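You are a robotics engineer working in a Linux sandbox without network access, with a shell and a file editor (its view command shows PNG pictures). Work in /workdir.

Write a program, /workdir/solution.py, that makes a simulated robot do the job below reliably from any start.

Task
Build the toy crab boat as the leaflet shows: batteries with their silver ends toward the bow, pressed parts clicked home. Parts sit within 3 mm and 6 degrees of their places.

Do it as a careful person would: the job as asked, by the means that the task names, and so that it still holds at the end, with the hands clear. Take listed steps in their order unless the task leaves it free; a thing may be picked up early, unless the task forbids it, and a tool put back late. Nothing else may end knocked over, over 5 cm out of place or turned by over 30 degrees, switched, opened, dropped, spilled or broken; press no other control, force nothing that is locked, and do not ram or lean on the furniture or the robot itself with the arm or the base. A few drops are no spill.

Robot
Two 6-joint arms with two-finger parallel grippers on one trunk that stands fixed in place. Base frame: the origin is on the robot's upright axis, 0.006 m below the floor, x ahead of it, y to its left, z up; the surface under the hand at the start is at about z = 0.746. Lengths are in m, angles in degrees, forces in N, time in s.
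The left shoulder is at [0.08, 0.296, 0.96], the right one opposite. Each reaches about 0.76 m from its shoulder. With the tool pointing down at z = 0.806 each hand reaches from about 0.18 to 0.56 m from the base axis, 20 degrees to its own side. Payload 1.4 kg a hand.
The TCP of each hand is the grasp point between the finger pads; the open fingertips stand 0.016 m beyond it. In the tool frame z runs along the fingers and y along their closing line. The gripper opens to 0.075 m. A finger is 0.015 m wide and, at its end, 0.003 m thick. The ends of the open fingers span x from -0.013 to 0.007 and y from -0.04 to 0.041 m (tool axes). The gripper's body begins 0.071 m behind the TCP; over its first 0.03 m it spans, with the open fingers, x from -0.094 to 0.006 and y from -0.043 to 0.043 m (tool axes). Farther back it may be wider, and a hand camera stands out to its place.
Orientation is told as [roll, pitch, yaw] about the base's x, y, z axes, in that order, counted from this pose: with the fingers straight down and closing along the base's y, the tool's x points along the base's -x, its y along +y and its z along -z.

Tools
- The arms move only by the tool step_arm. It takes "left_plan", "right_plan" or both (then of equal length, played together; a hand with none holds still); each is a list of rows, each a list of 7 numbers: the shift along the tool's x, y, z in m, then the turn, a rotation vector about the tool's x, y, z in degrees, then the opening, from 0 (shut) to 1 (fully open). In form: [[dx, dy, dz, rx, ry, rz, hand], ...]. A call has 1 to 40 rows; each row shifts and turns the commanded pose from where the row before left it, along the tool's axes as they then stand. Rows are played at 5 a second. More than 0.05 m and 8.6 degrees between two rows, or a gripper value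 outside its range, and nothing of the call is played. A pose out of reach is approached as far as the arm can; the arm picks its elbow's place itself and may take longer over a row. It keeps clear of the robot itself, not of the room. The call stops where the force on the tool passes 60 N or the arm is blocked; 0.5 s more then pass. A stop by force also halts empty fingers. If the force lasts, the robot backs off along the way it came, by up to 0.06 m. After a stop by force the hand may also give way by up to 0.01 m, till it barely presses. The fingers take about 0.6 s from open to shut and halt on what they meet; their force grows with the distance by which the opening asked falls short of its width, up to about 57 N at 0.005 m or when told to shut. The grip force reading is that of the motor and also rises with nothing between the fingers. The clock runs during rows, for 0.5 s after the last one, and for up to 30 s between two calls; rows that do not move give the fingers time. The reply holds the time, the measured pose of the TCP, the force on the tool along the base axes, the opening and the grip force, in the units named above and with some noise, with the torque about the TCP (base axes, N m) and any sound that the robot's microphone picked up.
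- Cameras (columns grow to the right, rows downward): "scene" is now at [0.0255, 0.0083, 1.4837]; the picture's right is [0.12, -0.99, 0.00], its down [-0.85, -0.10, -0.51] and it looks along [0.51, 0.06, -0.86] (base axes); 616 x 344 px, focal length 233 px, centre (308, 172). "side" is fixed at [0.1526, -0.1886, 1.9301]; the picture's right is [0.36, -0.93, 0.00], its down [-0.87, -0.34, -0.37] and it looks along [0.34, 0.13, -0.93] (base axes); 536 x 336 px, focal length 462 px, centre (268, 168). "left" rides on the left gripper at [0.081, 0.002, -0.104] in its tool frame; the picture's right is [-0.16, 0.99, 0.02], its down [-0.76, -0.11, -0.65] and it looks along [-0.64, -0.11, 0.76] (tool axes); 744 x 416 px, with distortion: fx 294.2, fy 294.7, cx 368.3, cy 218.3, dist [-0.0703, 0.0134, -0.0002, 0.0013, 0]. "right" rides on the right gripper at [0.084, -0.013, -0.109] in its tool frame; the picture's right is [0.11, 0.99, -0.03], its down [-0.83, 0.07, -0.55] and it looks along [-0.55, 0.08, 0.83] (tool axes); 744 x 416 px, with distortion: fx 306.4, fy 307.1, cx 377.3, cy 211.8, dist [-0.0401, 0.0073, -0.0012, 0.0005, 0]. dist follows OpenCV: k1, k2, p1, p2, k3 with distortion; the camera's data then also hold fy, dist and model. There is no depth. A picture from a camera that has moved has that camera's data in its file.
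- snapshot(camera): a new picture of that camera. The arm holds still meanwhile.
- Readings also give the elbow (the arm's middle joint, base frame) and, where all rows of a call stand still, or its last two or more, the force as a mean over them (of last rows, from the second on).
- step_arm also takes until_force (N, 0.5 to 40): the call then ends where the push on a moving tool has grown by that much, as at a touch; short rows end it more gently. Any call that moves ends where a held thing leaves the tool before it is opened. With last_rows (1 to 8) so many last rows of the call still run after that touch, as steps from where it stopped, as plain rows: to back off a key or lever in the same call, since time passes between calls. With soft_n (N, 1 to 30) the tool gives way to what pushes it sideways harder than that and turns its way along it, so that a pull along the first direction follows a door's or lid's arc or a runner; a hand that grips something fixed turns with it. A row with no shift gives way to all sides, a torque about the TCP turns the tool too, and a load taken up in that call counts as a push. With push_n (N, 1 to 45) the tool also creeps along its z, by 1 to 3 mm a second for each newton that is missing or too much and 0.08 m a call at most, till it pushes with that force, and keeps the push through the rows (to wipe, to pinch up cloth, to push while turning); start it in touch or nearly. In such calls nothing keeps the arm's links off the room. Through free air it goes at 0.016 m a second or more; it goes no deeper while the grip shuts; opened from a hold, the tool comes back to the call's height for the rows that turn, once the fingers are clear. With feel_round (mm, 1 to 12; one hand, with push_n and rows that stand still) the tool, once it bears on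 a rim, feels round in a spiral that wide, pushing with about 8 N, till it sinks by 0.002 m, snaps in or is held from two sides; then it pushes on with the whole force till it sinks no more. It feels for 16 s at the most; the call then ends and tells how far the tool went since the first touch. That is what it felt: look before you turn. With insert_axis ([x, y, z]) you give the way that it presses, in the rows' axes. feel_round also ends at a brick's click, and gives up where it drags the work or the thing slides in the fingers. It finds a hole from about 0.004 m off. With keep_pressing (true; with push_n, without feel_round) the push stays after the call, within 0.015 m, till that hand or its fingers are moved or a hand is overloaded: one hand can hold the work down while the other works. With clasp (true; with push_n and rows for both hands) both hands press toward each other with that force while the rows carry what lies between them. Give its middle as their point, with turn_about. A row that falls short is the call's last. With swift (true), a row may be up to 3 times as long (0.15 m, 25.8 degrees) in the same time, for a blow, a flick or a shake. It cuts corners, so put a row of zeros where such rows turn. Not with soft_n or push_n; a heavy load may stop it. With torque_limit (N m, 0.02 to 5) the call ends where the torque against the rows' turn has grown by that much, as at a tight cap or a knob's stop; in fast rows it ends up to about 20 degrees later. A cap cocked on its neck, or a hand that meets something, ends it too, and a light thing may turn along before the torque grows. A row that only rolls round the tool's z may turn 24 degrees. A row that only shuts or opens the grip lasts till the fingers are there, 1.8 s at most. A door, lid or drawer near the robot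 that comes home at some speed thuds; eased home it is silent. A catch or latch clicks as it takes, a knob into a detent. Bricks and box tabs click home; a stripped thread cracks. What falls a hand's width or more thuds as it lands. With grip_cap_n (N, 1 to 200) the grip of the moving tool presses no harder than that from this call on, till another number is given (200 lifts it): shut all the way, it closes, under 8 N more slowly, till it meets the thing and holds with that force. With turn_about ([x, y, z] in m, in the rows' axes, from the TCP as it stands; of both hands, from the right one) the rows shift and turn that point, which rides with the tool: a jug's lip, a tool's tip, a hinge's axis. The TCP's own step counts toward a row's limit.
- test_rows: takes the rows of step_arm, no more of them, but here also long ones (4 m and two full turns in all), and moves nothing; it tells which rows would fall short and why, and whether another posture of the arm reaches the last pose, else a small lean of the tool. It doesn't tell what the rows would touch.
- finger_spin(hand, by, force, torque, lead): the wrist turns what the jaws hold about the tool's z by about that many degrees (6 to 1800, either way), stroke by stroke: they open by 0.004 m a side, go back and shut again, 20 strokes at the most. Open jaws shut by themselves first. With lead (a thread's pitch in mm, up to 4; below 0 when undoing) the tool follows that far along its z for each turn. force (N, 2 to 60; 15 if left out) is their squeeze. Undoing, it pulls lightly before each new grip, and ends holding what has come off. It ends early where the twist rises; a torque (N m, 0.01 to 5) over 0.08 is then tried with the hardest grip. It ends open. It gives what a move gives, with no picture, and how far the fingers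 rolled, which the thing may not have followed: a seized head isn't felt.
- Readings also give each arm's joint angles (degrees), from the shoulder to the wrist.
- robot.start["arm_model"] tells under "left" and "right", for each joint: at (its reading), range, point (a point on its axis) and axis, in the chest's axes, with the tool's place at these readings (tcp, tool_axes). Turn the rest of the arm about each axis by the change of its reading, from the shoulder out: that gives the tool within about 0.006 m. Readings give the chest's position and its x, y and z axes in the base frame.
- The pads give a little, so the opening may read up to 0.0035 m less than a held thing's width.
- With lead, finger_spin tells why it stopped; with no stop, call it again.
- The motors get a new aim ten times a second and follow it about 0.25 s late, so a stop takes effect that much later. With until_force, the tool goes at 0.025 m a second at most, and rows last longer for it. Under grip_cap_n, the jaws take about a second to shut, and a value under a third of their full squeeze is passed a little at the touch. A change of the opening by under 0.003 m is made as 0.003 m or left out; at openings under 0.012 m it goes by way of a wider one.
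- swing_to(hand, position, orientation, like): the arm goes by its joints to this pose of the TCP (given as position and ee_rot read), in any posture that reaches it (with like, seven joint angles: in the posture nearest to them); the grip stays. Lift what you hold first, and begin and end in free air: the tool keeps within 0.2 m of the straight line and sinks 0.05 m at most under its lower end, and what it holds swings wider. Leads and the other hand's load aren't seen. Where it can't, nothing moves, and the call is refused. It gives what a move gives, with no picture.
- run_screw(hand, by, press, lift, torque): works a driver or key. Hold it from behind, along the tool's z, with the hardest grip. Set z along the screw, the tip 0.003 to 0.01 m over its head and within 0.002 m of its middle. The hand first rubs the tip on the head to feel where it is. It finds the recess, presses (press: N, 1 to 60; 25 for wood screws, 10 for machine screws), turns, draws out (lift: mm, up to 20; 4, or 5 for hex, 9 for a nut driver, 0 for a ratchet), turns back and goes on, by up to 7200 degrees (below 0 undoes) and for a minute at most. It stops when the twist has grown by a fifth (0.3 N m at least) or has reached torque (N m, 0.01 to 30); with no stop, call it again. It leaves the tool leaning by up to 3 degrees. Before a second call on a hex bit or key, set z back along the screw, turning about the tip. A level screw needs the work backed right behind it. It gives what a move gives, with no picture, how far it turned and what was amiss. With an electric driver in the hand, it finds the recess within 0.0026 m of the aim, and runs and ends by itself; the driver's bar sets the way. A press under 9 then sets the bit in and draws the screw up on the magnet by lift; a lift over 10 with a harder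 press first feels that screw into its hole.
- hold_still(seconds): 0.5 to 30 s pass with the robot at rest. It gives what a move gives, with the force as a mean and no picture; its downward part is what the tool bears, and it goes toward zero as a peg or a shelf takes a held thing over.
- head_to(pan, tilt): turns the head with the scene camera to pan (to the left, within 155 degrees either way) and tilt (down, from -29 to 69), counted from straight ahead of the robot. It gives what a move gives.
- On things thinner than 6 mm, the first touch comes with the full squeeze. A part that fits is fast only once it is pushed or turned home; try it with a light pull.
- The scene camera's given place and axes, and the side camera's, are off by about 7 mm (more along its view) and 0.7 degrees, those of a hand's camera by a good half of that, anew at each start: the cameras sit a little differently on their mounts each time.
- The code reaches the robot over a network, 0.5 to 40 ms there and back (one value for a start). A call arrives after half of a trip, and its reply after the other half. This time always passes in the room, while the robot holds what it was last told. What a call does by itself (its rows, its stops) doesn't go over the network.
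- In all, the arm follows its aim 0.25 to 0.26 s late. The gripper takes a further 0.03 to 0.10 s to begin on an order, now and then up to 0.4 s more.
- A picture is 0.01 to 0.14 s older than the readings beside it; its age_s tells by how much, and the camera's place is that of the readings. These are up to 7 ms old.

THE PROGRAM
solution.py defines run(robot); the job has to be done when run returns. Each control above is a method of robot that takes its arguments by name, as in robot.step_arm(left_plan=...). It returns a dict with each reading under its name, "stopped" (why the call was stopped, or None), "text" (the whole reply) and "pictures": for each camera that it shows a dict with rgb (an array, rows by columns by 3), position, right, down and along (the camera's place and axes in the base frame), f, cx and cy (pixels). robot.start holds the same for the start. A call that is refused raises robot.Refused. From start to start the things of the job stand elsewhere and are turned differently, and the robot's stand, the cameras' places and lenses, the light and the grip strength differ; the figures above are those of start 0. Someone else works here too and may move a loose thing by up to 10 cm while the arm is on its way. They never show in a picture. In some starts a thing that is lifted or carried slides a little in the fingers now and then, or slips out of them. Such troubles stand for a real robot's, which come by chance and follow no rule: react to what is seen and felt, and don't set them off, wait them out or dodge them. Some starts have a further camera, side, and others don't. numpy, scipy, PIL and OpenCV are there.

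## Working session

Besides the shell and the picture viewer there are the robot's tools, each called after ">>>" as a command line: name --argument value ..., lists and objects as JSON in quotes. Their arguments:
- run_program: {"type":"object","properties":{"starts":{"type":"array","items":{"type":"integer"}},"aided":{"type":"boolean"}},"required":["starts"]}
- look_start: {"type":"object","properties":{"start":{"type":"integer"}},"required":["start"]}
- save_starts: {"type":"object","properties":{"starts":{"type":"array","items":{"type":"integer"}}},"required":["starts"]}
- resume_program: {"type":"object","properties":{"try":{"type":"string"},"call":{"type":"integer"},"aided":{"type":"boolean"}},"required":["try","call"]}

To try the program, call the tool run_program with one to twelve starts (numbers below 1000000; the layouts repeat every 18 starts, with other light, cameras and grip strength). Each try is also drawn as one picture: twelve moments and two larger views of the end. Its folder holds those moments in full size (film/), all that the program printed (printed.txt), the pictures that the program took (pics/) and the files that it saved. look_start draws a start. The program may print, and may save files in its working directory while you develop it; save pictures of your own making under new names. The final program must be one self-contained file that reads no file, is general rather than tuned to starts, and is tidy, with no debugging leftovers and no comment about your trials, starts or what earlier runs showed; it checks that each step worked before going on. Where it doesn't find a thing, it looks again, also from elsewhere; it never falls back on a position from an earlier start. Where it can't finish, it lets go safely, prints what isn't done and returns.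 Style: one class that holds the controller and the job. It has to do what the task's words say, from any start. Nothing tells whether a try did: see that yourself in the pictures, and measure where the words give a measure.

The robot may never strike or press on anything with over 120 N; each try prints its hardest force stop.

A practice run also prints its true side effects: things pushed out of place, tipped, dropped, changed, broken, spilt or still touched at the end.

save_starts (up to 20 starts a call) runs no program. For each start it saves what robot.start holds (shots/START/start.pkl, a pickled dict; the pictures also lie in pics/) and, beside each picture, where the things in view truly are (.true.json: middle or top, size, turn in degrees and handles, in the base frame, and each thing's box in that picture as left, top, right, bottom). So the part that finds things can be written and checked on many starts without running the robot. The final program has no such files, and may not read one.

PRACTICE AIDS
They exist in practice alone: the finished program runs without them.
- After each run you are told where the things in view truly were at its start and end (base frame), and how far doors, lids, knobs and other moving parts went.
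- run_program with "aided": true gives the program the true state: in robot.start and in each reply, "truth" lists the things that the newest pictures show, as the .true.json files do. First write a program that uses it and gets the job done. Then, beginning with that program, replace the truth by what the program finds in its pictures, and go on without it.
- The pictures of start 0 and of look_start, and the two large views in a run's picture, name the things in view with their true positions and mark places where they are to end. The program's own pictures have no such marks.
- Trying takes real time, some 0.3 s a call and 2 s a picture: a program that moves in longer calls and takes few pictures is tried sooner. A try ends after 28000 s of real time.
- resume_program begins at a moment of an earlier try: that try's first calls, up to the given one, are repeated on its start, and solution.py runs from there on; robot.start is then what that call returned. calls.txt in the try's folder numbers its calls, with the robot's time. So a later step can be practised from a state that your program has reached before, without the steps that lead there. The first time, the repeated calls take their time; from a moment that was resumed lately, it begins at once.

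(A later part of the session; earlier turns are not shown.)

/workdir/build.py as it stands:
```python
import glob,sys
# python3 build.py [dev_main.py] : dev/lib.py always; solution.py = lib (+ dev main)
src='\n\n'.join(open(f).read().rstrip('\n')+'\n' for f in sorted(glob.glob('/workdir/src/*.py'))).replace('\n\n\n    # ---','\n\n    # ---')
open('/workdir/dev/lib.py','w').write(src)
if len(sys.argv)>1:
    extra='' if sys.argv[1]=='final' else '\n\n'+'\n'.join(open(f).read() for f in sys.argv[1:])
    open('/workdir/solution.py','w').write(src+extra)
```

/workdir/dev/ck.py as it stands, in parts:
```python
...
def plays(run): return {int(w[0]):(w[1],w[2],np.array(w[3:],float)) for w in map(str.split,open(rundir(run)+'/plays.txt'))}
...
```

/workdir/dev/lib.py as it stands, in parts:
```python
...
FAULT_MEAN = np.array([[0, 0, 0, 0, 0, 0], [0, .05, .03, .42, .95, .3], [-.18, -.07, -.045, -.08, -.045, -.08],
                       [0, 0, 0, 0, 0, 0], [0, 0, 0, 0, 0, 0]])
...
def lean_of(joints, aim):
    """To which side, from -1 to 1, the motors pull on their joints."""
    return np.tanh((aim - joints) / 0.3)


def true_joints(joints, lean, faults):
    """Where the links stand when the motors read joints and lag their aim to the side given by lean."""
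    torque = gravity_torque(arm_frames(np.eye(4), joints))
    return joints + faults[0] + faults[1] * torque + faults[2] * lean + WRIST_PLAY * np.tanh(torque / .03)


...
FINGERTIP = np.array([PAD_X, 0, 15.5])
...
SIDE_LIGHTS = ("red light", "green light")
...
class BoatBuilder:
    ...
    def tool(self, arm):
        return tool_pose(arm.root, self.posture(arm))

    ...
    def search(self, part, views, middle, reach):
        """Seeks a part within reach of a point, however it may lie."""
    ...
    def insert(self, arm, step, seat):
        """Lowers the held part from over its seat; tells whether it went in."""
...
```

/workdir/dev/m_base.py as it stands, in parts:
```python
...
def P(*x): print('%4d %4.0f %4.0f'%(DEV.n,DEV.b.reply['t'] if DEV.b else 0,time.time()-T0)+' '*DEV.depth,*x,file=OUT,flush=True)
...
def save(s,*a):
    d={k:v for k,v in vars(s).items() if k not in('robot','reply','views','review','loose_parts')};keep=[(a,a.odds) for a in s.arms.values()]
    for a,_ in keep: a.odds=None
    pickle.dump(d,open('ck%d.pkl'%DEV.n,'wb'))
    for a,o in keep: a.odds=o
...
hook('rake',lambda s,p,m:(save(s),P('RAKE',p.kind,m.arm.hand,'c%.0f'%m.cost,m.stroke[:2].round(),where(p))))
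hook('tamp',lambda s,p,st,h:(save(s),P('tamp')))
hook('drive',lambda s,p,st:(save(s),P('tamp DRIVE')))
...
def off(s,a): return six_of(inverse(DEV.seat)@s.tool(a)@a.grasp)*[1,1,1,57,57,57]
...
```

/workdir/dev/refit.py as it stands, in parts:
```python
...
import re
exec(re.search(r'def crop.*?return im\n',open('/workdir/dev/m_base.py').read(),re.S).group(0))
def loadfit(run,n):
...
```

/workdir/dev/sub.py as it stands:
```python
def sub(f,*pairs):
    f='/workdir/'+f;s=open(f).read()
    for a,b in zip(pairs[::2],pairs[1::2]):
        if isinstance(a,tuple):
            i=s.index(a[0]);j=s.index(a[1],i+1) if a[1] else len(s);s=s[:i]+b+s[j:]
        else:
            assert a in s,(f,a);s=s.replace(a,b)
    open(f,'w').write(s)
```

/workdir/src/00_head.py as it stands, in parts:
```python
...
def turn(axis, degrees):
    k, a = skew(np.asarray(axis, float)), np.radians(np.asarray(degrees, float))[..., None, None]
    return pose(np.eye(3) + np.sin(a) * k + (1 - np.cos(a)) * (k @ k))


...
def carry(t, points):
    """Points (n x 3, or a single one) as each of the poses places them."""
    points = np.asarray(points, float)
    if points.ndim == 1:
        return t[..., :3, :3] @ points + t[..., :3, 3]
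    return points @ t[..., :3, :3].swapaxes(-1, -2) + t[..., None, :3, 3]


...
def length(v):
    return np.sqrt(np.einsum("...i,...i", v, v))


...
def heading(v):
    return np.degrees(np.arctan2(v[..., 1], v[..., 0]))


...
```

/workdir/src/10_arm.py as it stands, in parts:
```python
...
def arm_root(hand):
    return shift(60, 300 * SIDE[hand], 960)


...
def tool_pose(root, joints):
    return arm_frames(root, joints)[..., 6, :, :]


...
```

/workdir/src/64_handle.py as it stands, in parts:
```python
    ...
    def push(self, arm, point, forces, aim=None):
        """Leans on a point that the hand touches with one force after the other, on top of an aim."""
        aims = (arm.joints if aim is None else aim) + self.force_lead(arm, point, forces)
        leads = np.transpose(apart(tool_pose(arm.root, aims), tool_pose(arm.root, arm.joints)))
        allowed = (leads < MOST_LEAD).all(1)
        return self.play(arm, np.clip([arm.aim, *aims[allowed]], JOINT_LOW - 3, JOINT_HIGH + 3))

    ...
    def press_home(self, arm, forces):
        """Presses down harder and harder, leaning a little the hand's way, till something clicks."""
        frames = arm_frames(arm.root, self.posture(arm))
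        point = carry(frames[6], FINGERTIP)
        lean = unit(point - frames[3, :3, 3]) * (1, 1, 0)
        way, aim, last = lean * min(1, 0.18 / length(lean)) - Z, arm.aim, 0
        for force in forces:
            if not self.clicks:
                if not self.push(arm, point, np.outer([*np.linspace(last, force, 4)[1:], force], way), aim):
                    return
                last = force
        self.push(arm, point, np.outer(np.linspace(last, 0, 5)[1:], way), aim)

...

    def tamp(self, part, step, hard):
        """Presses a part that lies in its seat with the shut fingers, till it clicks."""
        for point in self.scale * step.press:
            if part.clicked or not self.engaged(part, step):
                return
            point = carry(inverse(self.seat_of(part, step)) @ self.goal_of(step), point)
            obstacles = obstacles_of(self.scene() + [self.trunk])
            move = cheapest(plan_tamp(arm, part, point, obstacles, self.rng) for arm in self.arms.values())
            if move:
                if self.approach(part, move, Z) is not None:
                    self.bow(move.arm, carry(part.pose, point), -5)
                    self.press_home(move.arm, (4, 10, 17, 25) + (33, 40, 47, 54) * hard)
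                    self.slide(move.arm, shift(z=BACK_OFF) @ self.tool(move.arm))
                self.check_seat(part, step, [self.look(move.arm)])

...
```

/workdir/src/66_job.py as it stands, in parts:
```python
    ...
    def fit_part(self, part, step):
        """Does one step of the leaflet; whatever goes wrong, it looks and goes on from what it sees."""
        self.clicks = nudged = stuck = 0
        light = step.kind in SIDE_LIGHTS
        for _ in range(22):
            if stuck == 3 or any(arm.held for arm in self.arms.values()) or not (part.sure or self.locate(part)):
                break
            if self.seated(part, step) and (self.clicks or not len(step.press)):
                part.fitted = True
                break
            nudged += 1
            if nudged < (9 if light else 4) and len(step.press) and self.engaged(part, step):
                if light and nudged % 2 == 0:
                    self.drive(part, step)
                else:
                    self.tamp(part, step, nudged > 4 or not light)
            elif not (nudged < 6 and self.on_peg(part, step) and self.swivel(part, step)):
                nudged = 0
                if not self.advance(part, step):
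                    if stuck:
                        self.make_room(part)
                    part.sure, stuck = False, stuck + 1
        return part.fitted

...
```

```bash
cd /workdir && cat src/60_control.py
```

```text
# ---------------------------------------------------------------- the controller and the job

PARKED = (40, -10, 90, 70, 0, 0)
FULL_OPENING = 75
PROBES = ((0, 0), (0, 0.8, -0.8), (0, -0.8, 0.8), (0, 1.5, -1.5), (0, -1.1, 1.1), (0, 2, -2))
ASIDES = np.vstack([far * turn(Z, np.arange(0, 360, every))[:, :3, 0] for far, every in ((7, 60), (14, 36))])
SIDE_LIGHTS = ("red light", "green light")
TWISTS = (1.5, 3, 4.5, -1.5, -3, -4.5, -6, 1.5, 3, 4.5, 6, 0)
SWINGS = [side * way for way in range(12, 90, 14) for side in (1, -1)]
SURVEY = [(45, 20, 100, 80, -35, 55), (10, 40, 60, 75, -40, 85), (40, -5, 105, 70, -30, 105),
          (10, 10, 110, 50, -35, 105),
          (-45, 20, 85, 80, 35, 100), (-30, 15, 115, -10, 30, 105), (-25, 25, 90, 0, -5, 55), (-45, 30, 65, 80, 0, 10),
          (-15, 25, 95, 80, 40, -55), (-50, 10, 115, 60, 45, -85), (-30, -5, 130, 30, 45, -95),
          (15, -15, 130, 35, 30, -110),
          (15, 35, 80, 50, 40, -105), (15, 45, 55, 70, 30, -110), (-25, 40, 40, 80, -10, -80), (10, 35, 60, 80, 0, 0)]


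class BoatBuilder:
    """Surveys the table, then fetches and fits the parts in the leaflet's order."""

    def __init__(self, robot):
        self.robot, self.rng = robot, np.random.default_rng(0)
        self.arms = {hand: Record(hand=hand, faults=FAULT_MEAN, asked=FULL_OPENING, held=None, grasp=None)
                     for hand in SIDE}
        self.trunk, self.things = Record(mesh=TRUNK_MESH, pose=np.eye(4)), []
        self.top, self.scale, self.clicks = None, 1.0, 0
        self.read(robot.start)
        for arm in self.arms.values():
            arm.aim, arm.extra_lead = arm.joints, np.zeros((2, 6))
            arm.lens = new_view(robot.start["pictures"][arm.hand])

    # ------------------------------------------------------------ talking to the robot

    def listen(self, reply):
        self.clicks += len(re.findall(r"heard:.*(?:click|snap)", reply["text"]))

    def read(self, reply):
        """Takes in a reply; the tool's pose sharpens the rounded joint angles."""
        self.reply = reply
        self.listen(reply)
        for hand, arm in self.arms.items():
            given, side = np.array(reply[hand + "_joint angles"]), SIDE[hand]
            joints = (given[[0, 1, 3, 4, 5, 6]] - (0, 0, 0, 0, 90, 0)) * (-side, 1, 1, 1, side, side)
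            rot = Rotation.from_euler("xyz", reply[hand + "_ee_rot"], degrees=True).as_matrix() @ TOOL[:3, :3]
            frames = arm_frames(arm_root(hand), joints)
            off = np.r_[1000 * np.array(reply[hand + "_position"]) - frames[6, :3, 3],
                        six_of(pose(rot) @ inverse(frames[6]))[3:]]
            weight = np.repeat([1, 57], 3)
            rows = jacobian(frames, frames[6, :3, 3]) * weight[:, None]
            arm.joints = joints + np.linalg.solve(rows.T @ rows + np.eye(6), rows.T @ (off * weight))
            arm.opening = 1000 * reply[hand + "_opening"]

    def call(self, control, **arguments):
        """Tells whether the robot took the call."""
        try:
            self.read(getattr(self.robot, control)(**arguments))
        except self.robot.Refused:
            return False
        return True

    def swing(self, arm, joints):
        """Goes by the joints through free air; then the arm's aim, which drifts over many rows, is known again."""
        tool = tool_pose(arm_root(arm.hand), joints)
        angles = Rotation.from_matrix(tool[:3, :3] @ TOOL[:3, :3]).as_euler("xyz", degrees=True)
        taken = self.call("swing_to", hand=arm.hand, position=(tool[:3, 3] / 1000).tolist(),
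                          orientation=angles.tolist())
        arm.aim = np.array(joints, float) if taken else arm.aim

    def play(self, arm, aims, **options):
        """Gives the motors one aim after the other; tells whether all were played. A stop loses both arms' aims."""
        aims = in_steps(np.vstack([arm.aim, aims]), 45, 8)
        for first in range(0, len(aims), 40):
            chunk = np.vstack([arm.aim, aims[first:first + 40]])
            tools = tool_pose(arm_root(arm.hand), chunk)
            steps = six_of(inverse(tools[:-1]) @ tools[1:])
            rows = np.c_[steps[:, :3] / 1000, np.degrees(steps[:, 3:]), np.full(len(steps), arm.asked / FULL_OPENING)]
            if not self.call("step_arm", **{arm.hand + "_plan": rows.tolist()}, **options):
                return False
            arm.aim = chunk[-1]
            if self.reply["stopped"] or "out of reach" in self.reply["text"]:
                for one in (arm, self.other(arm)):
                    one.aim = np.clip(one.joints, JOINT_LOW, JOINT_HIGH)
                    self.swing(one, one.aim)
                return False
        return True

    # ------------------------------------------------------------ moving

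    def other(self, arm):
        return next(one for one in self.arms.values() if one is not arm)

    def posture(self, arm):
        """Where the arm's links truly stand."""
        return true_joints(arm.joints, lean_of(arm.joints, arm.aim), arm.faults)

    def tool(self, arm):
        return tool_pose(arm.root, self.posture(arm))

    def aims_for(self, arm, postures, ways):
        """The aims that bring the links to postures, with the joints sliding the given ways."""
        joints = 2 * postures - true_joints(postures, 0.9 * ways, arm.faults)
        return joints + friction_lead(joints, ways)

    def glide(self, arm, postures, pace=40, **options):
        """Goes through postures at so many millimetres a row, leading each joint by its friction."""
        way = in_steps(np.vstack([self.posture(arm), postures]), pace / 8, min(pace / 5, 7) / 8)
        gone = np.arange(4, len(way) - 5, 8).tolist() + [max(len(way) - back, 0) for back in (4, 1, 1, 1)]
        way = np.vstack([self.posture(arm), way[gone]])
        ways, sliding = [], np.clip((arm.aim - arm.joints) / abs(friction_lead(arm.joints, 1)), -1, 1)
        for change in np.diff(way, axis=0):
            sliding = np.clip(sliding + change / 0.15, -1, 1)
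            ways.append(sliding)
        return self.play(arm, self.aims_for(arm, way[1:], np.array(ways)), **options)

    def slide(self, arm, tool, pace=12, **options):
        """Goes straight to a tool pose."""
        start = self.tool(arm)
        tools = start @ nudge(np.linspace(0, 1, 7)[1:, None] * six_of(inverse(start) @ tool))
        postures = np.clip(solve_arm(arm.root, tools), JOINT_LOW - 2 + arm.faults[0], JOINT_HIGH + 2 + arm.faults[0])
        return self.glide(arm, postures, pace, **options)

    def obstacles(self, arm, *without):
        """What an arm has to keep clear of."""
        return obstacles_of(self.others(arm.held, *without) + [self.trunk] + self.bodies_of(self.other(arm)))

    def bodies_of(self, arm, own=False):
        return arm_bodies(arm_frames(arm.root, self.posture(arm)), arm.opening, arm.mount, own)

    def scene(self):
        return [thing for thing in self.things if thing.pose is not None]

    def travel(self, arm, goal):
        """Goes round the obstacles to a posture; tells whether it got there."""
        way = find_way(arm, self.obstacles(arm), self.posture(arm), goal, max(arm.opening, arm.asked), self.rng)
        if way is None or not self.glide(arm, np.repeat(way[1:], 8, 0)[:-7], 30 if arm.held else 40):
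            return False
        self.swing(arm, arm.aim)
        return True

    def resting_aim(self, arm):
        """The aim nearest to the present one at which friction safely holds every joint."""
        share = np.array([0.6, 0.6, np.clip(1 - 2.6 * elbow_jitter(arm.joints), 0, 0.6), 0.35, 0.45, 0.6])
        return arm.joints + np.clip(arm.aim - arm.joints, *(friction_lead(arm.joints, way) for way in (-share, share)))

    def settle(self, arm, target, offset, allowed, tries=10):
        """Steps single joints till the tool's pose times offset is at target.

        allowed weighs the miss (shift and turn along the room's axes) so that a length of one is near enough.
        Joints stick and then jump, so the set of them is moved that is likeliest to end close."""
        jitter = elbow_jitter(arm.joints)
        least, noise = np.array([.15, .45, 1.5 * jitter, .35, .1, .12]), np.array([.08, .2, jitter, .17, .07, .09])
        for attempt in range(tries + 1):
            frames = arm_frames(arm.root, self.posture(arm))
            now = frames[6] @ offset
            miss = allowed @ np.r_[target[:3, 3] - now[:3, 3], six_of(target @ inverse(now))[3:]]
            if length(miss) < 1 + 0.06 * attempt or attempt == tries:
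                return length(miss)
            effect = allowed @ jacobian(frames, now[:3, 3])
            moving = np.array(list(itertools.product((0, 1), repeat=6))[1:])
            steps = np.linalg.pinv(np.concatenate([effect * moving[:, None], np.tile(np.eye(6) / 4, (63, 1, 1))], 1))
            steps = moving * (steps[..., :len(miss)] @ miss)
            steps = np.sign(steps) * np.maximum(abs(steps), least)
            scatter = moving @ (length(effect.T) * noise) ** 2
            cost = length(steps @ effect.T - miss) ** 2 + scatter / 3 + length(steps) ** 2 / 8
            change, before = steps[cost.argmin()], arm.joints
            way, side = np.sign(change), ((change > 0).astype(int), np.arange(6))
            lead, rest = friction_lead(before, way), friction_lead(before, 0)
            kept = self.resting_aim(arm) - before
            aim = before + np.where(way, change + lead + way * arm.extra_lead[side], kept)
            if not self.play(arm, [before + np.where(way, (lead + rest) / 2, kept), aim, aim]):
                return np.inf
            short = np.clip(way * (before + change - arm.joints), -0.4, 0.4)
            arm.extra_lead[side] = np.clip(arm.extra_lead[side] + short * np.minimum(0.4, 0.07 / noise), -0.4, 0.8)
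```

```bash
cd /workdir/dev && time python3 t57.py 1 2>&1 | cut -c1-220 | head -40; grep -n "def true_joints" -A12 ../src/10_arm.py; grep -n "def lean_of" -A8 ../src/10_arm.py; grep -n MOST_LEAD ../src/*.py
```

```text
239
held 198 [1.8 2.8 4.7 5.9]
048_start39 1446 green light False 18 -14/-0/-30 -22/-0/-45 -22/-1/-44 -22/-1/-44
048_start39 1382 green light False 18 -6/1/-19 -12/5/-40 -15/5/-44 -14/4/-43
048_start39 1313 green light False 18 -2/-0/-7 -9/1/-29 -15/4/-51 -15/3/-49
048_start39 1220 green light False 18 -5/2/-15 -13/5/-38 -15/5/-42 -14/4/-45
048_start39 1538 green light False 18 -5/0/-17 -15/-0/-37 -14/0/-36 -15/-1/-36
045_start52 1363 red light False 18 2/-1/-0 5/-2/0 5/-4/-2 4/-6/-3
043_start71 158 motor False 18 -0/-1/-1 0/-4/-0 1/-6/-0 1/-7/1
049_start44 479 deck False 42 0/0/0 0/1/1 0/1/1 1/3/2 -1/4/-0 -2/5/-3 -2/7/-2
048_start39 985 red light False 18 0/-1/-0 1/-1/-1 1/-4/-1 -1/-6/-4
049_start39 909 red light True 30 0/-1/2 -0/-4/2 -2/-5/-4 -2/-6/-7
050_start42 408 deck True 18 1/1/-0 2/2/-0 2/4/0 2/6/-1
058_start120 142 deck True 42 0/-1/0 -0/1/-0 0/2/-1 -0/2/-1 -1/3/-3 -3/4/-8 -3/5/-8
052_start59 213 motor False 18 1/-2/-0 2/-3/0 2/-4/1 2/-5/2
043_start45 1831 deck False 42 0/1/-0 0/1/1 0/2/1 0/2/1 -2/3/-4 -3/4/-5 -3/5/-4
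054_start67 1199 green light True 18 -0/-1/-0 1/-2/-1 0/-4/-1 1/-5/-4
045_start63 1241 green light False 18 0/-2/0 0/-3/1 0/-4/2 0/-5/2
tamp 41 [4.6 6.1 6.7 7. ]
058_start89 326 red light False 54 3/-1/-1 7/-2/-2 8/-2/-2 16/-9/-4 44/-20/-36 1/-46/-71 -30/-82/-123 -32/-81/-125
050_start43 954 red light True 25 0/-0/0 1/-1/1 2/-1/1 18/-8/-3
043_start45 592 motor False 47 0/-1/0 1/-3/1 0/-4/0 -1/-5/-0 -3/-5/-4 -2/-6/-4 -2/-7/-3
043_start45 812 motor False 47 -1/-1/-1 -0/-2/-1 -0/-3/-1 -2/-4/-2 -4/-5/-6 -3/-5/-5 -3/-6/-5
043_start45 834 motor False 47 -1/-1/-2 -1/-2/-2 -1/-3/-1 -2/-4/-2 -4/-4/-6 -4/-5/-6 -4/-6/-5
043_start45 708 motor False 47 0/1/0 0/3/1 0/4/1 -1/4/-0 -3/5/-4 -3/6/-3 -3/6/-3
043_start45 614 motor False 47 0/-1/0 1/-3/1 1/-4/1 -1/-4/-0 -2/-5/-4 -2/-6/-4 -2/-6/-3
043_start45 728 motor False 47 0/1/-0 0/3/0 1/3/1 -1/4/-1 -3/5/-4 -2/6/-4 -2/6/-3
045_start63 315 motor True 40 -0/0/0 -0/2/0 0/3/1 -2/4/-2 -3/5/-5 -3/5/-5
048_start40 173 motor True 33 0/-1/-0 1/-3/-0 1/-4/-1 -0/-5/-3 -2/-6/-8
043_start45 893 motor False 47 0/0/0 0/2/1 0/3/1 -2/4/-1 -3/5/-4 -3/5/-4 -2/6/-3
043_start71 182 motor True 25 0/-0/-0 2/-2/0 2/-4/1 2/-6/-2
043_start45 915 motor False 47 0/1/0 0/2/0 1/3/1 -2/4/-1 -3/4/-4 -3/5/-4 -2/6/-3
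043_start45 748 motor False 47 -1/-1/-2 -1/-2/-2 -0/-2/-2 -2/-3/-3 -4/-3/-7 -4/-4/-6 -4/-4/-6
051_start51 219 motor True 25 0/1/0 0/2/1 1/3/1 -3/5/-5
050_start44 150 motor True 25 0/1/-0 1/2/0 1/4/0 -1/5/-2
../src/10_arm.py:11:MOST_LEAD = (240, 39)  # an arm that falls more millimetres or degrees short of its aim is stopped as blocked
../src/64_handle.py:134:        allowed = (leads < MOST_LEAD).all(1)
real	0m0.935s
user	0m0.916s
sys	0m0.019s
```

```bash
cd /workdir/dev && python3 t57.py 0 2>&1 | cut -c1-220 | head -40; grep -n "def true_joints" -A12 ../src/*.py; grep -n "def lean_of" -A8 ../src/*.py
```

```text
239
held 198 [1.8 3.  5.5 7.1]
048_start39 1446 green light False 18 -14/-0/-30 -23/-0/-46 -24/-1/-48 -27/-1/-51
048_start39 1538 green light False 18 -5/0/-18 -16/-0/-38 -17/-0/-40 -20/-1/-44
048_start39 1313 green light False 18 -3/-0/-8 -10/2/-30 -16/5/-52 -17/5/-54
048_start39 1220 green light False 18 -5/2/-15 -13/5/-38 -16/6/-44 -16/6/-50
048_start39 1382 green light False 18 -6/1/-19 -12/5/-40 -16/6/-46 -16/6/-48
043_start45 1831 deck False 42 -0/1/-1 -1/1/-2 -1/1/-3 -2/1/-5 -5/1/-12 -7/2/-14 -8/2/-16
054_start67 1067 red light False 42 -3/0/-4 -6/-1/-9 -8/-1/-16 -8/-1/-16 -8/-1/-16 -8/-1/-16
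043_start45 2154 deck False 42 -0/-0/-1 -1/-0/-1 -1/0/-2 -2/1/-3 -6/0/-11 -7/2/-15 -7/3/-17
058_start120 142 deck True 42 -0/-1/-0 -1/0/-2 -1/1/-3 -2/1/-4 -4/1/-8 -7/2/-14 -7/2/-16
049_start39 909 red light True 30 -1/1/-2 -3/-1/-6 -6/-1/-14 -7/-2/-20
050_start43 932 red light False 42 -2/1/-3 -4/0/-7 -6/0/-15 -7/0/-16 -7/0/-17 -7/0/-17
049_start44 479 deck False 42 -0/-0/-0 -0/0/-1 -1/0/-2 -1/1/-3 -4/1/-7 -6/2/-11 -6/2/-12
051_start36 1286 green light True 24 -2/-0/-5 -5/-2/-11 -6/-2/-18
054_start47 1094 red light False 18 -0/1/-1 -2/0/-3 -5/-0/-9 -6/-0/-14
043_start49 707 deck False 42 0/0/-1 -0/1/-2 -1/2/-3 -1/3/-4 -3/3/-7 -5/3/-14 -5/4/-16
045_start56 1293 red light True 18 0/1/-2 -0/0/-5 -1/-1/-9 -5/-2/-19
tamp 41 [5.5 8.1 8.7 9.2]
058_start89 326 red light False 54 3/-1/-2 5/-2/-4 6/-2/-6 13/-8/-11 37/-18/-43 -4/-43/-78 -35/-78/-128 -37/-78/-130
050_start43 954 red light True 25 -0/-0/-1 -0/-0/-2 0/-1/-4 14/-7/-9
043_start45 834 motor False 47 -1/-1/-2 -2/-2/-4 -2/-2/-5 -5/-3/-8 -7/-3/-13 -8/-3/-14 -9/-3/-15
043_start45 812 motor False 47 -1/-1/-2 -1/-2/-3 -2/-3/-4 -5/-3/-7 -7/-3/-13 -7/-4/-14 -8/-4/-15
043_start45 748 motor False 47 -1/-1/-3 -2/-1/-4 -2/-1/-5 -5/-2/-8 -7/-2/-14 -8/-2/-15 -8/-2/-16
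043_start45 708 motor False 47 -0/1/-1 -1/2/-2 -1/3/-3 -4/3/-6 -6/4/-11 -7/4/-12 -8/4/-13
043_start45 592 motor False 47 -0/-1/-1 -1/-3/-2 -2/-3/-3 -4/-4/-6 -6/-4/-11 -7/-4/-13 -7/-4/-14
043_start45 728 motor False 47 -0/1/-1 -1/3/-2 -1/3/-3 -4/3/-6 -6/4/-11 -7/4/-12 -7/4/-14
045_start63 315 motor True 40 -1/0/-1 -1/2/-2 -2/2/-4 -5/3/-8 -7/3/-13 -8/3/-15
043_start45 614 motor False 47 -0/-1/-1 -0/-2/-2 -1/-3/-3 -4/-3/-6 -6/-4/-11 -6/-4/-12 -7/-4/-13
043_start45 893 motor False 47 -0/0/-1 -1/2/-2 -2/2/-3 -4/3/-7 -6/3/-11 -7/3/-12 -7/4/-13
043_start45 915 motor False 47 -0/1/-1 -1/2/-2 -1/2/-3 -4/3/-7 -6/3/-11 -7/3/-12 -7/4/-13
043_start45 634 motor False 47 -1/-0/-2 -1/-1/-3 -2/-1/-4 -4/-1/-8 -7/-2/-13 -7/-2/-14 -8/-2/-15
043_start45 856 motor False 47 -1/-1/-2 -1/-1/-3 -2/-1/-4 -4/-1/-7 -6/-1/-13 -7/-2/-14 -8/-2/-15
051_start51 219 motor True 25 -0/0/-1 -1/2/-2 -2/2/-4 -7/3/-12
052_start59 244 motor True 33 -1/-0/-1 -0/-1/-3 -1/-2/-5 -4/-2/-9 -7/-2/-18
../src/20_camera.py:66:def true_joints(joints, lean, faults):
../src/20_camera.py-67-    """Where the links stand when the motors read joints and lag their aim to the side given by lean."""
../src/20_camera.py-68-    torque = gravity_torque(arm_frames(np.eye(4), joints))
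../src/20_camera.py-69-    return joints + faults[0] + faults[1] * torque + faults[2] * lean + WRIST_PLAY * np.tanh(torque / .03)
../src/20_camera.py-70-
../src/20_camera.py-71-
../src/20_camera.py-72-def finger_mask(views):
../src/20_camera.py-73-    """Leaves out what is dark in nearly all pictures of one hand's camera."""
../src/20_camera.py-74-    dark = np.percentile([view.rgb.max(2) for view in views], 80, axis=0) < 110
../src/20_camera.py-75-    return 1 - cv2.dilate(dark.astype(np.uint8), np.ones((13, 13)))
../src/20_camera.py-76-
../src/20_camera.py-77-
../src/20_camera.py-78-def find_marks(view, mask):
../src/20_camera.py:61:def lean_of(joints, aim):
../src/20_camera.py-62-    """To which side, from -1 to 1, the motors pull on their joints."""
../src/20_camera.py-63-    return np.tanh((aim - joints) / 0.3)
../src/20_camera.py-64-
../src/20_camera.py-65-
../src/20_camera.py-66-def true_joints(joints, lean, faults):
../src/20_camera.py-67-    """Where the links stand when the motors read joints and lag their aim to the side given by lean."""
../src/20_camera.py-68-    torque = gravity_torque(arm_frames(np.eye(4), joints))
../src/20_camera.py-69-    return joints + faults[0] + faults[1] * torque + faults[2] * lean + WRIST_PLAY * np.tanh(torque / .03)
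```

```bash
cd /workdir/dev && cat > t59.py <<'E'
from ck import *
import re
rows=[]
for f in sorted(glob.glob('/workdir/runs/0[45]*/plays.txt')):
    run=f.split('/')[3]
    if run[:3] in('046','047'): continue
    PL=plays(run);kind=None
    for l in open(f[:-9]+'log.txt'):
        m=re.search(r'===== ([a-z ]+)$',l)
        if m: kind=m[1]
        m=re.search(r'pressed (\w+) \[(\d+)\] op (\S+)',l)
        if not m or int(m[2])<7: continue
        n=int(l.split()[0]);ns=[]
        while n not in PL: n-=1
        while n in PL and PL[n][0]=='push': ns.insert(0,n);n-=1
        if len(ns)<3: continue
        h,v=PL[ns[0]][1:];root=arm_root(h)
        def tip(j,a): return carry(tool_pose(root,true_joints(j,lean_of(j,a),FAULT_MEAN)),FINGERTIP)
        t0=tip(v[:6],v[6:12]);R=turn(Z,heading(t0-root[:3,3]))[:3,:3]
        d=np.array([(tip(PL[k][2][12:18],PL[k][2][18:24])-t0)@R for k in ns[:-1]])
        rows.append((length(d[:-1,:2]).max(),-d[:-1,2].min(),run,ns[0],kind,m[1],m[2],'tamp' if float(m[3])<1 else 'held',d))
print(len(rows))
for k in (0,1):
    R=sorted(rows,key=lambda r:-r[k]);print(np.percentile([r[k] for r in R],[50,75,90,95]))
    for r in R[:14]: print(*r[2:8],' '.join('%.0f/%.0f/%.0f'%tuple(x) for x in r[8]))
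E
python3 t59.py | cut -c1-200
```

```text
239
[1.1 1.9 5.7 7.1]
058_start89 326 red light False 54 tamp 3/-1/-1 6/-2/-4 7/-1/-6 14/-8/-10 38/-20/-43 -3/-45/-77 -34/-80/-128 -37/-80/-130
048_start39 1446 green light False 18 held -14/-0/-30 -23/-0/-46 -24/-1/-48 -27/-0/-51
048_start39 1382 green light False 18 held -6/1/-19 -13/6/-40 -16/8/-46 -16/8/-48
048_start39 1220 green light False 18 held -5/2/-15 -13/6/-38 -16/8/-44 -16/8/-50
048_start39 1538 green light False 18 held -5/0/-17 -16/-1/-37 -16/-0/-40 -19/-1/-43
048_start39 1313 green light False 18 held -2/0/-8 -9/2/-30 -15/5/-52 -17/6/-54
054_start67 1067 red light False 42 held -3/1/-4 -6/-0/-9 -8/-0/-16 -8/-0/-16 -8/-0/-16 -8/-0/-16
043_start45 834 motor False 47 tamp -1/-0/-2 -1/-1/-4 -2/-0/-5 -5/-0/-7 -7/-1/-13 -8/-1/-14 -8/-1/-15
043_start45 748 motor False 47 tamp -1/-0/-3 -1/-0/-4 -2/-1/-5 -4/-1/-8 -7/-1/-13 -7/-1/-14 -8/-2/-15
043_start45 812 motor False 47 tamp -1/-0/-2 -1/-1/-3 -2/-0/-4 -5/-1/-7 -7/-1/-13 -7/-1/-13 -8/-2/-14
043_start45 708 motor False 47 tamp 0/0/-0 -0/1/-1 -1/1/-2 -4/1/-5 -6/1/-11 -7/2/-12 -8/2/-13
050_start43 932 red light False 42 held -2/1/-3 -4/1/-7 -6/1/-15 -7/1/-16 -7/1/-17 -7/1/-17
043_start45 856 motor False 47 tamp -0/0/-2 -1/0/-3 -1/0/-4 -4/-0/-7 -6/-1/-12 -7/-1/-14 -7/-1/-14
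043_start45 634 motor False 47 tamp -1/-0/-2 -1/-0/-3 -2/-0/-4 -4/-1/-8 -6/-1/-13 -7/-1/-14 -8/-1/-15
[ 3.5  6.2 13.4 16.1]
058_start89 326 red light False 54 tamp 3/-1/-1 6/-2/-4 7/-1/-6 14/-8/-10 38/-20/-43 -3/-45/-77 -34/-80/-128 -37/-80/-130
048_start39 1313 green light False 18 held -2/0/-8 -9/2/-30 -15/5/-52 -17/6/-54
048_start39 1446 green light False 18 held -14/-0/-30 -23/-0/-46 -24/-1/-48 -27/-0/-51
048_start39 1382 green light False 18 held -6/1/-19 -13/6/-40 -16/8/-46 -16/8/-48
048_start39 1220 green light False 18 held -5/2/-15 -13/6/-38 -16/8/-44 -16/8/-50
048_start39 1538 green light False 18 held -5/0/-17 -16/-1/-37 -16/-0/-40 -19/-1/-43
058_start120 290 red light False 54 held 0/-1/-1 0/-1/-7 -0/-1/-9 -2/-0/-11 -3/-0/-15 -3/-0/-18 -4/-1/-20 -4/-0/-21 -4/0/-23
051_start36 1189 roof True 40 held -1/0/-4 -1/1/-6 -1/1/-8 -3/1/-12 -4/1/-20 -4/1/-23
048_start40 889 roof True 40 tamp 1/-1/-1 1/-1/-3 1/-1/-5 -1/-0/-10 -4/0/-18 -4/1/-21
050_start43 932 red light False 42 held -2/1/-3 -4/1/-7 -6/1/-15 -7/1/-16 -7/1/-17 -7/1/-17
058_start36 340 roof True 40 tamp 1/0/-1 1/-0/-3 1/-0/-5 -1/1/-9 -3/1/-17 -4/0/-20
043_start71 482 deck True 42 held 0/-0/-1 0/0/-2 -0/1/-3 0/-0/-5 -2/-0/-9 -3/0/-16 -3/-0/-19
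054_start67 1067 red light False 42 held -3/1/-4 -6/-0/-9 -8/-0/-16 -8/-0/-16 -8/-0/-16 -8/-0/-16
043_start45 2154 deck False 42 held -0/-0/-0 -0/-0/-1 -0/-0/-2 -1/1/-3 -5/0/-11 -6/3/-14 -6/3/-16
```

```bash
cd /workdir && cp -r src /tmp/src_bak11 && python3 - <<'E'
import sys;sys.path.insert(0,'dev')
from sub import sub
sub('src/64_handle.py',
'''        """Presses down harder and harder, leaning a little the hand's way, till something clicks."""''',
'''        """Presses down harder and harder, leaning a little the hand's way, till something clicks or it slips off."""''',
'''            if not self.clicks:
                if not self.push(arm, point, np.outer([*np.linspace(last, force, 4)[1:], force], way), aim):''',
'''            drift = carry(self.tool(arm), FINGERTIP) - point
            if not self.clicks and length(drift[:2]) < 11 and drift[2] > -27:
                if not self.push(arm, point, np.outer([*np.linspace(last, force, 4)[1:], force], way), aim):''',
'def tamp(self, part, step, hard):','def tamp(self, part, step):',
'(4, 10, 17, 25) + (33, 40, 47, 54) * hard)','(4, 10, 17) + (25, 33, 40, 47, 54) * (part.kind not in SIDE_LIGHTS))')
sub('src/66_job.py',
'''                if light and nudged % 2 == 0:''','''                if light and nudged % 3:''',
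'self.tamp(part, step, nudged > 4 or not light)','self.tamp(part, step)')
sub('dev/m_base.py',"lambda s,p,st,h:(save(s),P('tamp'))","lambda s,p,st:(save(s),P('tamp'))")
E
python3 build.py final && python3 dev/lint.py; python3 /tmp/t.py 2>&1 | tail -3; (cd dev; timeout 300 python3 dry.py 11 2>&1 | tail -8); grep -h "light.*pressed\|tamp" runs/0{49_start39,50_start43}/log.txt | head -20
```

```text
unused method __init__
unused local posture self
unused local aims_for self
unused local resting_aim self
unused local fits_in self
2896 lines; {120: 0, 125: 0, 130: 0}
['triangulate', 'hull_shape', 'deck_shape', 'finger_balls', '__init__']
115 STIFFNESS = np.radians([80, 80, 80, 10, 10, 10])  # N m for a degree
116 MOST_LEAD = (240, 39)  # an arm that falls more millimetres or degrees short of its aim is stopped as blocked
270 # The faults of an arm's readings, six numbers a row: the joints' offsets, their sag for each N m,
271 # their play, the camera's misplacement on its bracket, and the arm's on the trunk.
533 # Every shape has x toward the bow and z up, as it sits in the finished boat.
747 # Sections of a finger: z, its two ends along x, and its inner and outer face beyond half the opening.
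778 # The room's light, and that light as the boat's wood throws it back.
965 # From here on places count from the table: z is 0 on its top, while x and y are about those of the robot.
1296 # Balls are rows of x, y, z and radius.
1427 # Where a part can be held: the point between the pads, the closing line, the width, and a cost.
1428 # A part that swivels on its peg is turned by one of its flats.
2328 if move.opening and off[:2] @ side[:2] > 1.2:  # the slanting fingers have met the table early
2674 # A creel's round back doesn't show how it leans, but it lies this low only with its whole base in the frame.
True [array([ 40., -10.,  90.,  70.,   0.,   0.]), array([ 32.4,  62.5,  27.5,  84.4, -28.6, 103.6])] []
11 |batt:RAKE(batt r c-13 t53 [-55.   0.]) r14S r13 |rudd:l9 r9 |G:|cree:l10 r10 |cree:r23 |drum:RAKE(drum l c-10 t69 [-61.  35.]) l12S r11 |whee:l7 r9 |red :r28 |gree:r26 t191
1025 1886 1987  tamp
1046 1922 2029  tamp
1062 1952 2067  tamp
 211  347  375  tamp
 872 1597 1725  tamp
 946 1748 2011  tamp
```

>>> run_program --starts '[103,104,105,106,107,108]'

```text
start 103: the program ran to its end; ended at 2237 s after 1248 calls; force stops 0; side effects: none; picture: runs/059_start103/film.png
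truly, at the start (base frame, m): ballast bar middle [0.427, 0.179, 0.742], turned -19.0 degrees; toy creel middle [0.613, 0.238, 0.747], turned -147.0 degrees; toy creel middle [0.372, 0.303, 0.747], turned -166.0 degrees; fish hatch middle [0.442, 0.117, 0.744], turned 175.0 degrees; winch drum middle [0.335, 0.106, 0.745], turned -71.0 degrees; wheelhouse middle [0.494, -0.487, 0.755], turned -116.0 degrees; smoke stack middle [0.56, -0.391, 0.751], turned 159.0 degrees; boat mast middle [0.478, 0.413, 0.798], turned -39.0 degrees; life ring middle [0.717, -0.449, 0.739], turned 173.0 degrees; boat rudder middle [0.546, 0.111, 0.755], turned 62.0 degrees; battery middle [0.671, 0.028, 0.741], turned -14.0 degrees; battery middle [0.659, 0.177, 0.741], turned -150.0 degrees; boat motor middle [0.559, 0.4, 0.743], turned -114.0 degrees; boat deck middle [0.372, -0.145, 0.746], turned -86.0 degrees; cabin roof middle [0.688, -0.318, 0.746], turned 50.0 degrees; red side light middle [0.29, -0.244, 0.741], turned 154.0 degrees
truly, at the end (base frame, m): ballast bar middle [0.557, -0.206, 0.767], turned -80.0 degrees; toy creel middle [0.525, -0.023, 0.818], turned 100.0 degrees; toy creel middle [0.531, -0.061, 0.818], turned 100.0 degrees; fish hatch middle [0.538, -0.1, 0.816], turned 100.0 degrees; winch drum middle [0.545, -0.138, 0.821], turned -80.0 degrees; wheelhouse middle [0.555, -0.195, 0.826], turned -80.0 degrees; smoke stack middle [0.552, -0.18, 0.868], turned -168.0 degrees; boat mast middle [0.563, -0.239, 0.869], turned -80.0 degrees; life ring middle [0.568, -0.268, 0.811], turned -12.0 degrees; boat rudder middle [0.513, 0.042, 0.776], turned -82.0 degrees; battery middle [0.546, -0.145, 0.77], turned -79.0 degrees; battery middle [0.536, -0.089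, 0.77], turned -80.0 degrees; boat motor middle [0.526, -0.03, 0.768], turned -80.0 degrees; boat deck middle [0.547, -0.151, 0.813], turned -80.0 degrees; cabin roof middle [0.555, -0.195, 0.851], turned -80.0 degrees; red side light middle [0.575, -0.211, 0.86], turned 82.0 degrees
The boat is built.

start 104: the program ran to its end; ended at 2042 s after 1104 calls; force stops 0; side effects: none; picture: runs/059_start104/film.png
truly, at the start (base frame, m): ballast bar middle [0.505, -0.33, 0.755], turned 43.0 degrees; toy creel middle [0.407, 0.25, 0.761], turned -125.0 degrees; toy creel middle [0.346, 0.171, 0.761], turned -41.0 degrees; fish hatch middle [0.569, -0.481, 0.758], turned 83.0 degrees; winch drum middle [0.606, 0.256, 0.759], turned -107.0 degrees; wheelhouse middle [0.769, -0.443, 0.769], turned 71.0 degrees; smoke stack middle [0.423, -0.4, 0.765], turned 73.0 degrees; boat mast middle [0.604, 0.446, 0.815], turned 121.0 degrees; life ring middle [0.644, -0.479, 0.752], turned -60.0 degrees; boat rudder middle [0.638, 0.114, 0.769], turned -82.0 degrees; battery middle [0.262, 0.088, 0.754], turned -7.0 degrees; battery middle [0.42, 0.143, 0.754], turned 30.0 degrees; boat motor middle [0.506, 0.444, 0.757], turned -114.0 degrees; boat deck middle [0.371, -0.185, 0.76], turned -86.0 degrees; cabin roof middle [0.376, 0.388, 0.759], turned 125.0 degrees; red side light middle [0.222, 0.285, 0.754], turned 62.0 degrees
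truly, at the end (base frame, m): ballast bar middle [0.567, -0.155, 0.782], turned 102.0 degrees; toy creel middle [0.526, 0.039, 0.836], turned 102.0 degrees; toy creel middle [0.535, -0.002, 0.836], turned -78.0 degrees; fish hatch middle [0.543, -0.044, 0.834], turned 102.0 degrees; winch drum middle [0.551, -0.084, 0.839], turned -78.0 degrees; wheelhouse middle [0.564, -0.144, 0.845], turned -78.0 degrees; smoke stack middle [0.561, -0.128, 0.889], turned 147.0 degrees; boat mast middle [0.575, -0.191, 0.891], turned -77.0 degrees; life ring middle [0.58, -0.222, 0.828], turned 10.0 degrees; boat rudder middle [0.511, 0.107, 0.792], turned -78.0 degrees; battery middle [0.554, -0.091, 0.785], turned -77.0 degrees; battery middle [0.541, -0.031, 0.785], turned -78.0 degrees; boat motor middle [0.527, 0.031, 0.783], turned -78.0 degrees; boat deck middle [0.555, -0.097, 0.831], turned -78.0 degrees; cabin roof middle [0.564, -0.144, 0.872], turned -78.0 degrees; red side light middle [0.587, -0.16, 0.88], turned 54.0 degrees
The boat is built.

start 105: the program ran to its end; ended at 2269 s after 1009 calls; force stops 0; side effects: none; picture: runs/059_start105/film.png
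truly, at the start (base frame, m): ballast bar middle [0.272, 0.219, 0.754], turned 63.0 degrees; toy creel middle [0.649, 0.476, 0.759], turned 110.0 degrees; toy creel middle [0.467, -0.421, 0.759], turned -88.0 degrees; fish hatch middle [0.42, 0.438, 0.756], turned -174.0 degrees; winch drum middle [0.701, 0.279, 0.757], turned 79.0 degrees; wheelhouse middle [0.302, 0.404, 0.767], turned -143.0 degrees; smoke stack middle [0.697, -0.322, 0.764], turned -53.0 degrees; boat mast middle [0.344, 0.19, 0.812], turned -127.0 degrees; life ring middle [0.678, -0.549, 0.752], turned -27.0 degrees; boat rudder middle [0.5, 0.246, 0.767], turned -24.0 degrees; battery middle [0.482, 0.283, 0.754], turned -108.0 degrees; battery middle [0.627, 0.33, 0.754], turned 73.0 degrees; boat motor middle [0.749, -0.206, 0.755], turned 40.0 degrees; boat deck middle [0.398, -0.113, 0.758], turned -82.0 degrees; cabin roof middle [0.551, -0.518, 0.758], turned -60.0 degrees; red side light middle [0.359, -0.363, 0.753], turned -91.0 degrees
truly, at the end (base frame, m): ballast bar middle [0.584, -0.142, 0.78], turned -79.0 degrees; toy creel middle [0.379, 0.016, 0.759], turned 49.0 degrees; toy creel middle [0.467, -0.421, 0.759], turned -88.0 degrees; fish hatch middle [0.42, 0.438, 0.756], turned -174.0 degrees; winch drum middle [0.701, 0.279, 0.757], turned 79.0 degrees; wheelhouse middle [0.302, 0.404, 0.767], turned -143.0 degrees; smoke stack middle [0.697, -0.322, 0.764], turned -53.0 degrees; boat mast middle [0.344, 0.19, 0.812], turned -127.0 degrees; life ring middle [0.678, -0.549, 0.752], turned -27.0 degrees; boat rudder middle [0.534, 0.112, 0.799], turned -80.0 degrees; battery middle [0.571, -0.08, 0.785], turned -78.0 degrees; battery middle [0.56, -0.022, 0.787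], turned -79.0 degrees; boat motor middle [0.548, 0.038, 0.788], turned -79.0 degrees; boat deck middle [0.573, -0.087, 0.829], turned -79.0 degrees; cabin roof middle [0.551, -0.518, 0.758], turned -60.0 degrees; red side light middle [0.359, -0.363, 0.753], turned -91.0 degrees
Not fitted: creel, creel, drum, hatch, ring, mast, wheelhouse, roof, red light, green light, stack

start 106: the program ran to its end; ended at 1938 s after 1058 calls; force stops 0; side effects: none; picture: runs/059_start106/film.png
truly, at the start (base frame, m): ballast bar middle [0.625, 0.119, 0.74], turned 162.0 degrees; toy creel middle [0.427, -0.417, 0.745], turned 104.0 degrees; toy creel middle [0.313, 0.117, 0.745], turned 131.0 degrees; fish hatch middle [0.393, -0.572, 0.742], turned 136.0 degrees; winch drum middle [0.631, 0.394, 0.743], turned 79.0 degrees; wheelhouse middle [0.676, -0.559, 0.753], turned -117.0 degrees; smoke stack middle [0.361, 0.075, 0.749], turned -173.0 degrees; boat mast middle [0.438, 0.295, 0.8], turned 51.0 degrees; life ring middle [0.616, -0.281, 0.737], turned 140.0 degrees; boat rudder middle [0.234, 0.257, 0.753], turned 112.0 degrees; battery middle [0.368, 0.375, 0.739], turned -167.0 degrees; battery middle [0.378, 0.31, 0.739], turned -74.0 degrees; boat motor middle [0.355, 0.176, 0.741], turned 112.0 degrees; boat deck middle [0.353, -0.143, 0.744], turned -90.0 degrees; cabin roof middle [0.683, 0.312, 0.743], turned -124.0 degrees; red side light middle [0.518, -0.577, 0.738], turned 110.0 degrees
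truly, at the end (base frame, m): ballast bar middle [0.517, -0.167, 0.766], turned 94.0 degrees; toy creel middle [0.503, 0.031, 0.821], turned -86.0 degrees; toy creel middle [0.506, -0.01, 0.821], turned 94.0 degrees; fish hatch middle [0.509, -0.053, 0.819], turned -85.0 degrees; winch drum middle [0.512, -0.094, 0.823], turned 94.0 degrees; wheelhouse middle [0.516, -0.155, 0.829], turned -86.0 degrees; smoke stack middle [0.514, -0.138, 0.873], turned 112.0 degrees; boat mast middle [0.52, -0.203, 0.875], turned -87.0 degrees; life ring middle [0.521, -0.234, 0.812], turned 154.0 degrees; boat rudder middle [0.499, 0.1, 0.776], turned -86.0 degrees; battery middle [0.512, -0.102, 0.769], turned -85.0 degrees; battery middle [0.508, -0.041, 0.769], turned -86.0 degrees; boat motor middle [0.504, 0.023, 0.767], turned -86.0 degrees; boat deck middle [0.513, -0.108, 0.816], turned -86.0 degrees; cabin roof middle [0.516, -0.155, 0.856], turned -85.0 degrees; red side light middle [0.536, -0.174, 0.864], turned 67.0 degrees
The boat is built.

start 107: the program ran to its end; ended at 2844 s after 1454 calls; force stops 0; side effects: none; picture: runs/059_start107/film.png
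truly, at the start (base frame, m): ballast bar middle [0.344, 0.305, 0.744], turned 72.0 degrees; toy creel middle [0.386, 0.221, 0.749], turned 130.0 degrees; toy creel middle [0.532, 0.28, 0.749], turned -47.0 degrees; fish hatch middle [0.504, 0.205, 0.746], turned -144.0 degrees; winch drum middle [0.694, 0.152, 0.747], turned 177.0 degrees; wheelhouse middle [0.678, -0.246, 0.758], turned 76.0 degrees; smoke stack middle [0.309, -0.137, 0.754], turned -141.0 degrees; boat mast middle [0.524, 0.248, 0.743], turned -120.0 degrees; life ring middle [0.528, -0.266, 0.741], turned -119.0 degrees; boat rudder middle [0.588, 0.308, 0.741], turned 86.0 degrees; battery middle [0.46, 0.399, 0.743], turned 62.0 degrees; battery middle [0.683, 0.037, 0.743], turned 113.0 degrees; boat motor middle [0.424, 0.313, 0.745], turned -66.0 degrees; boat deck middle [0.409, -0.083, 0.748], turned -92.0 degrees; cabin roof middle [0.46, -0.402, 0.748], turned -118.0 degrees; red side light middle [0.403, -0.316, 0.743], turned 42.0 degrees
truly, at the end (base frame, m): ballast bar middle [0.566, -0.138, 0.771], turned -91.0 degrees; toy creel middle [0.568, 0.022, 0.826], turned -91.0 degrees; toy creel middle [0.568, 0.063, 0.826], turned -91.0 degrees; fish hatch middle [0.568, -0.021, 0.824], turned -91.0 degrees; winch drum middle [0.567, -0.064, 0.829], turned 90.0 degrees; wheelhouse middle [0.566, -0.126, 0.835], turned -91.0 degrees; smoke stack middle [0.567, -0.109, 0.88], turned 135.0 degrees; boat mast middle [0.565, -0.175, 0.882], turned -90.0 degrees; life ring middle [0.564, -0.207, 0.818], turned 102.0 degrees; boat rudder middle [0.57, 0.134, 0.781], turned -93.0 degrees; battery middle [0.567, -0.009, 0.775], turned -90.0 degrees; battery middle [0.567, -0.072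, 0.775], turned -90.0 degrees; boat motor middle [0.568, 0.055, 0.772], turned -90.0 degrees; boat deck middle [0.567, -0.078, 0.821], turned -91.0 degrees; cabin roof middle [0.566, -0.126, 0.862], turned -91.0 degrees; red side light middle [0.584, -0.147, 0.871], turned 66.0 degrees
The boat is built.

start 108: the program ran to its end; ended at 2045 s after 1123 calls; force stops 0; side effects: none; picture: runs/059_start108/film.png
truly, at the start (base frame, m): ballast bar middle [0.644, 0.384, 0.754], turned 24.0 degrees; toy creel middle [0.693, 0.491, 0.76], turned 111.0 degrees; toy creel middle [0.281, 0.197, 0.76], turned 159.0 degrees; fish hatch middle [0.452, 0.214, 0.756], turned -97.0 degrees; winch drum middle [0.446, 0.352, 0.757], turned -23.0 degrees; wheelhouse middle [0.705, -0.082, 0.768], turned -152.0 degrees; smoke stack middle [0.356, -0.349, 0.764], turned 6.0 degrees; boat mast middle [0.435, 0.487, 0.815], turned 26.0 degrees; life ring middle [0.535, -0.385, 0.751], turned -4.0 degrees; boat rudder middle [0.35, 0.44, 0.768], turned 59.0 degrees; battery middle [0.35, 0.228, 0.753], turned -126.0 degrees; battery middle [0.32, 0.346, 0.753], turned -154.0 degrees; boat motor middle [0.425, 0.106, 0.755], turned -41.0 degrees; boat deck middle [0.348, -0.051, 0.759], turned 101.0 degrees; cabin roof middle [0.722, -0.496, 0.758], turned 48.0 degrees; red side light middle [0.52, -0.256, 0.753], turned -20.0 degrees
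truly, at the end (base frame, m): ballast bar middle [0.568, -0.077, 0.781], turned -79.0 degrees; toy creel middle [0.539, 0.08, 0.836], turned -80.0 degrees; toy creel middle [0.532, 0.121, 0.836], turned -80.0 degrees; fish hatch middle [0.547, 0.037, 0.834], turned -80.0 degrees; winch drum middle [0.555, -0.004, 0.839], turned -79.0 degrees; wheelhouse middle [0.566, -0.064, 0.845], turned -80.0 degrees; smoke stack middle [0.564, -0.048, 0.89], turned -22.0 degrees; boat mast middle [0.575, -0.113, 0.892], turned -82.0 degrees; life ring middle [0.58, -0.144, 0.828], turned 61.0 degrees; boat rudder middle [0.519, 0.191, 0.791], turned -80.0 degrees; battery middle [0.545, 0.05, 0.785], turned -79.0 degrees; battery middle [0.556, -0.011, 0.785], turned -79.0 degrees; boat motor middle [0.533, 0.113, 0.783], turned -80.0 degrees; boat deck middle [0.557, -0.018, 0.831], turned -80.0 degrees; cabin roof middle [0.566, -0.064, 0.872], turned -79.0 degrees
The boat is built.
```

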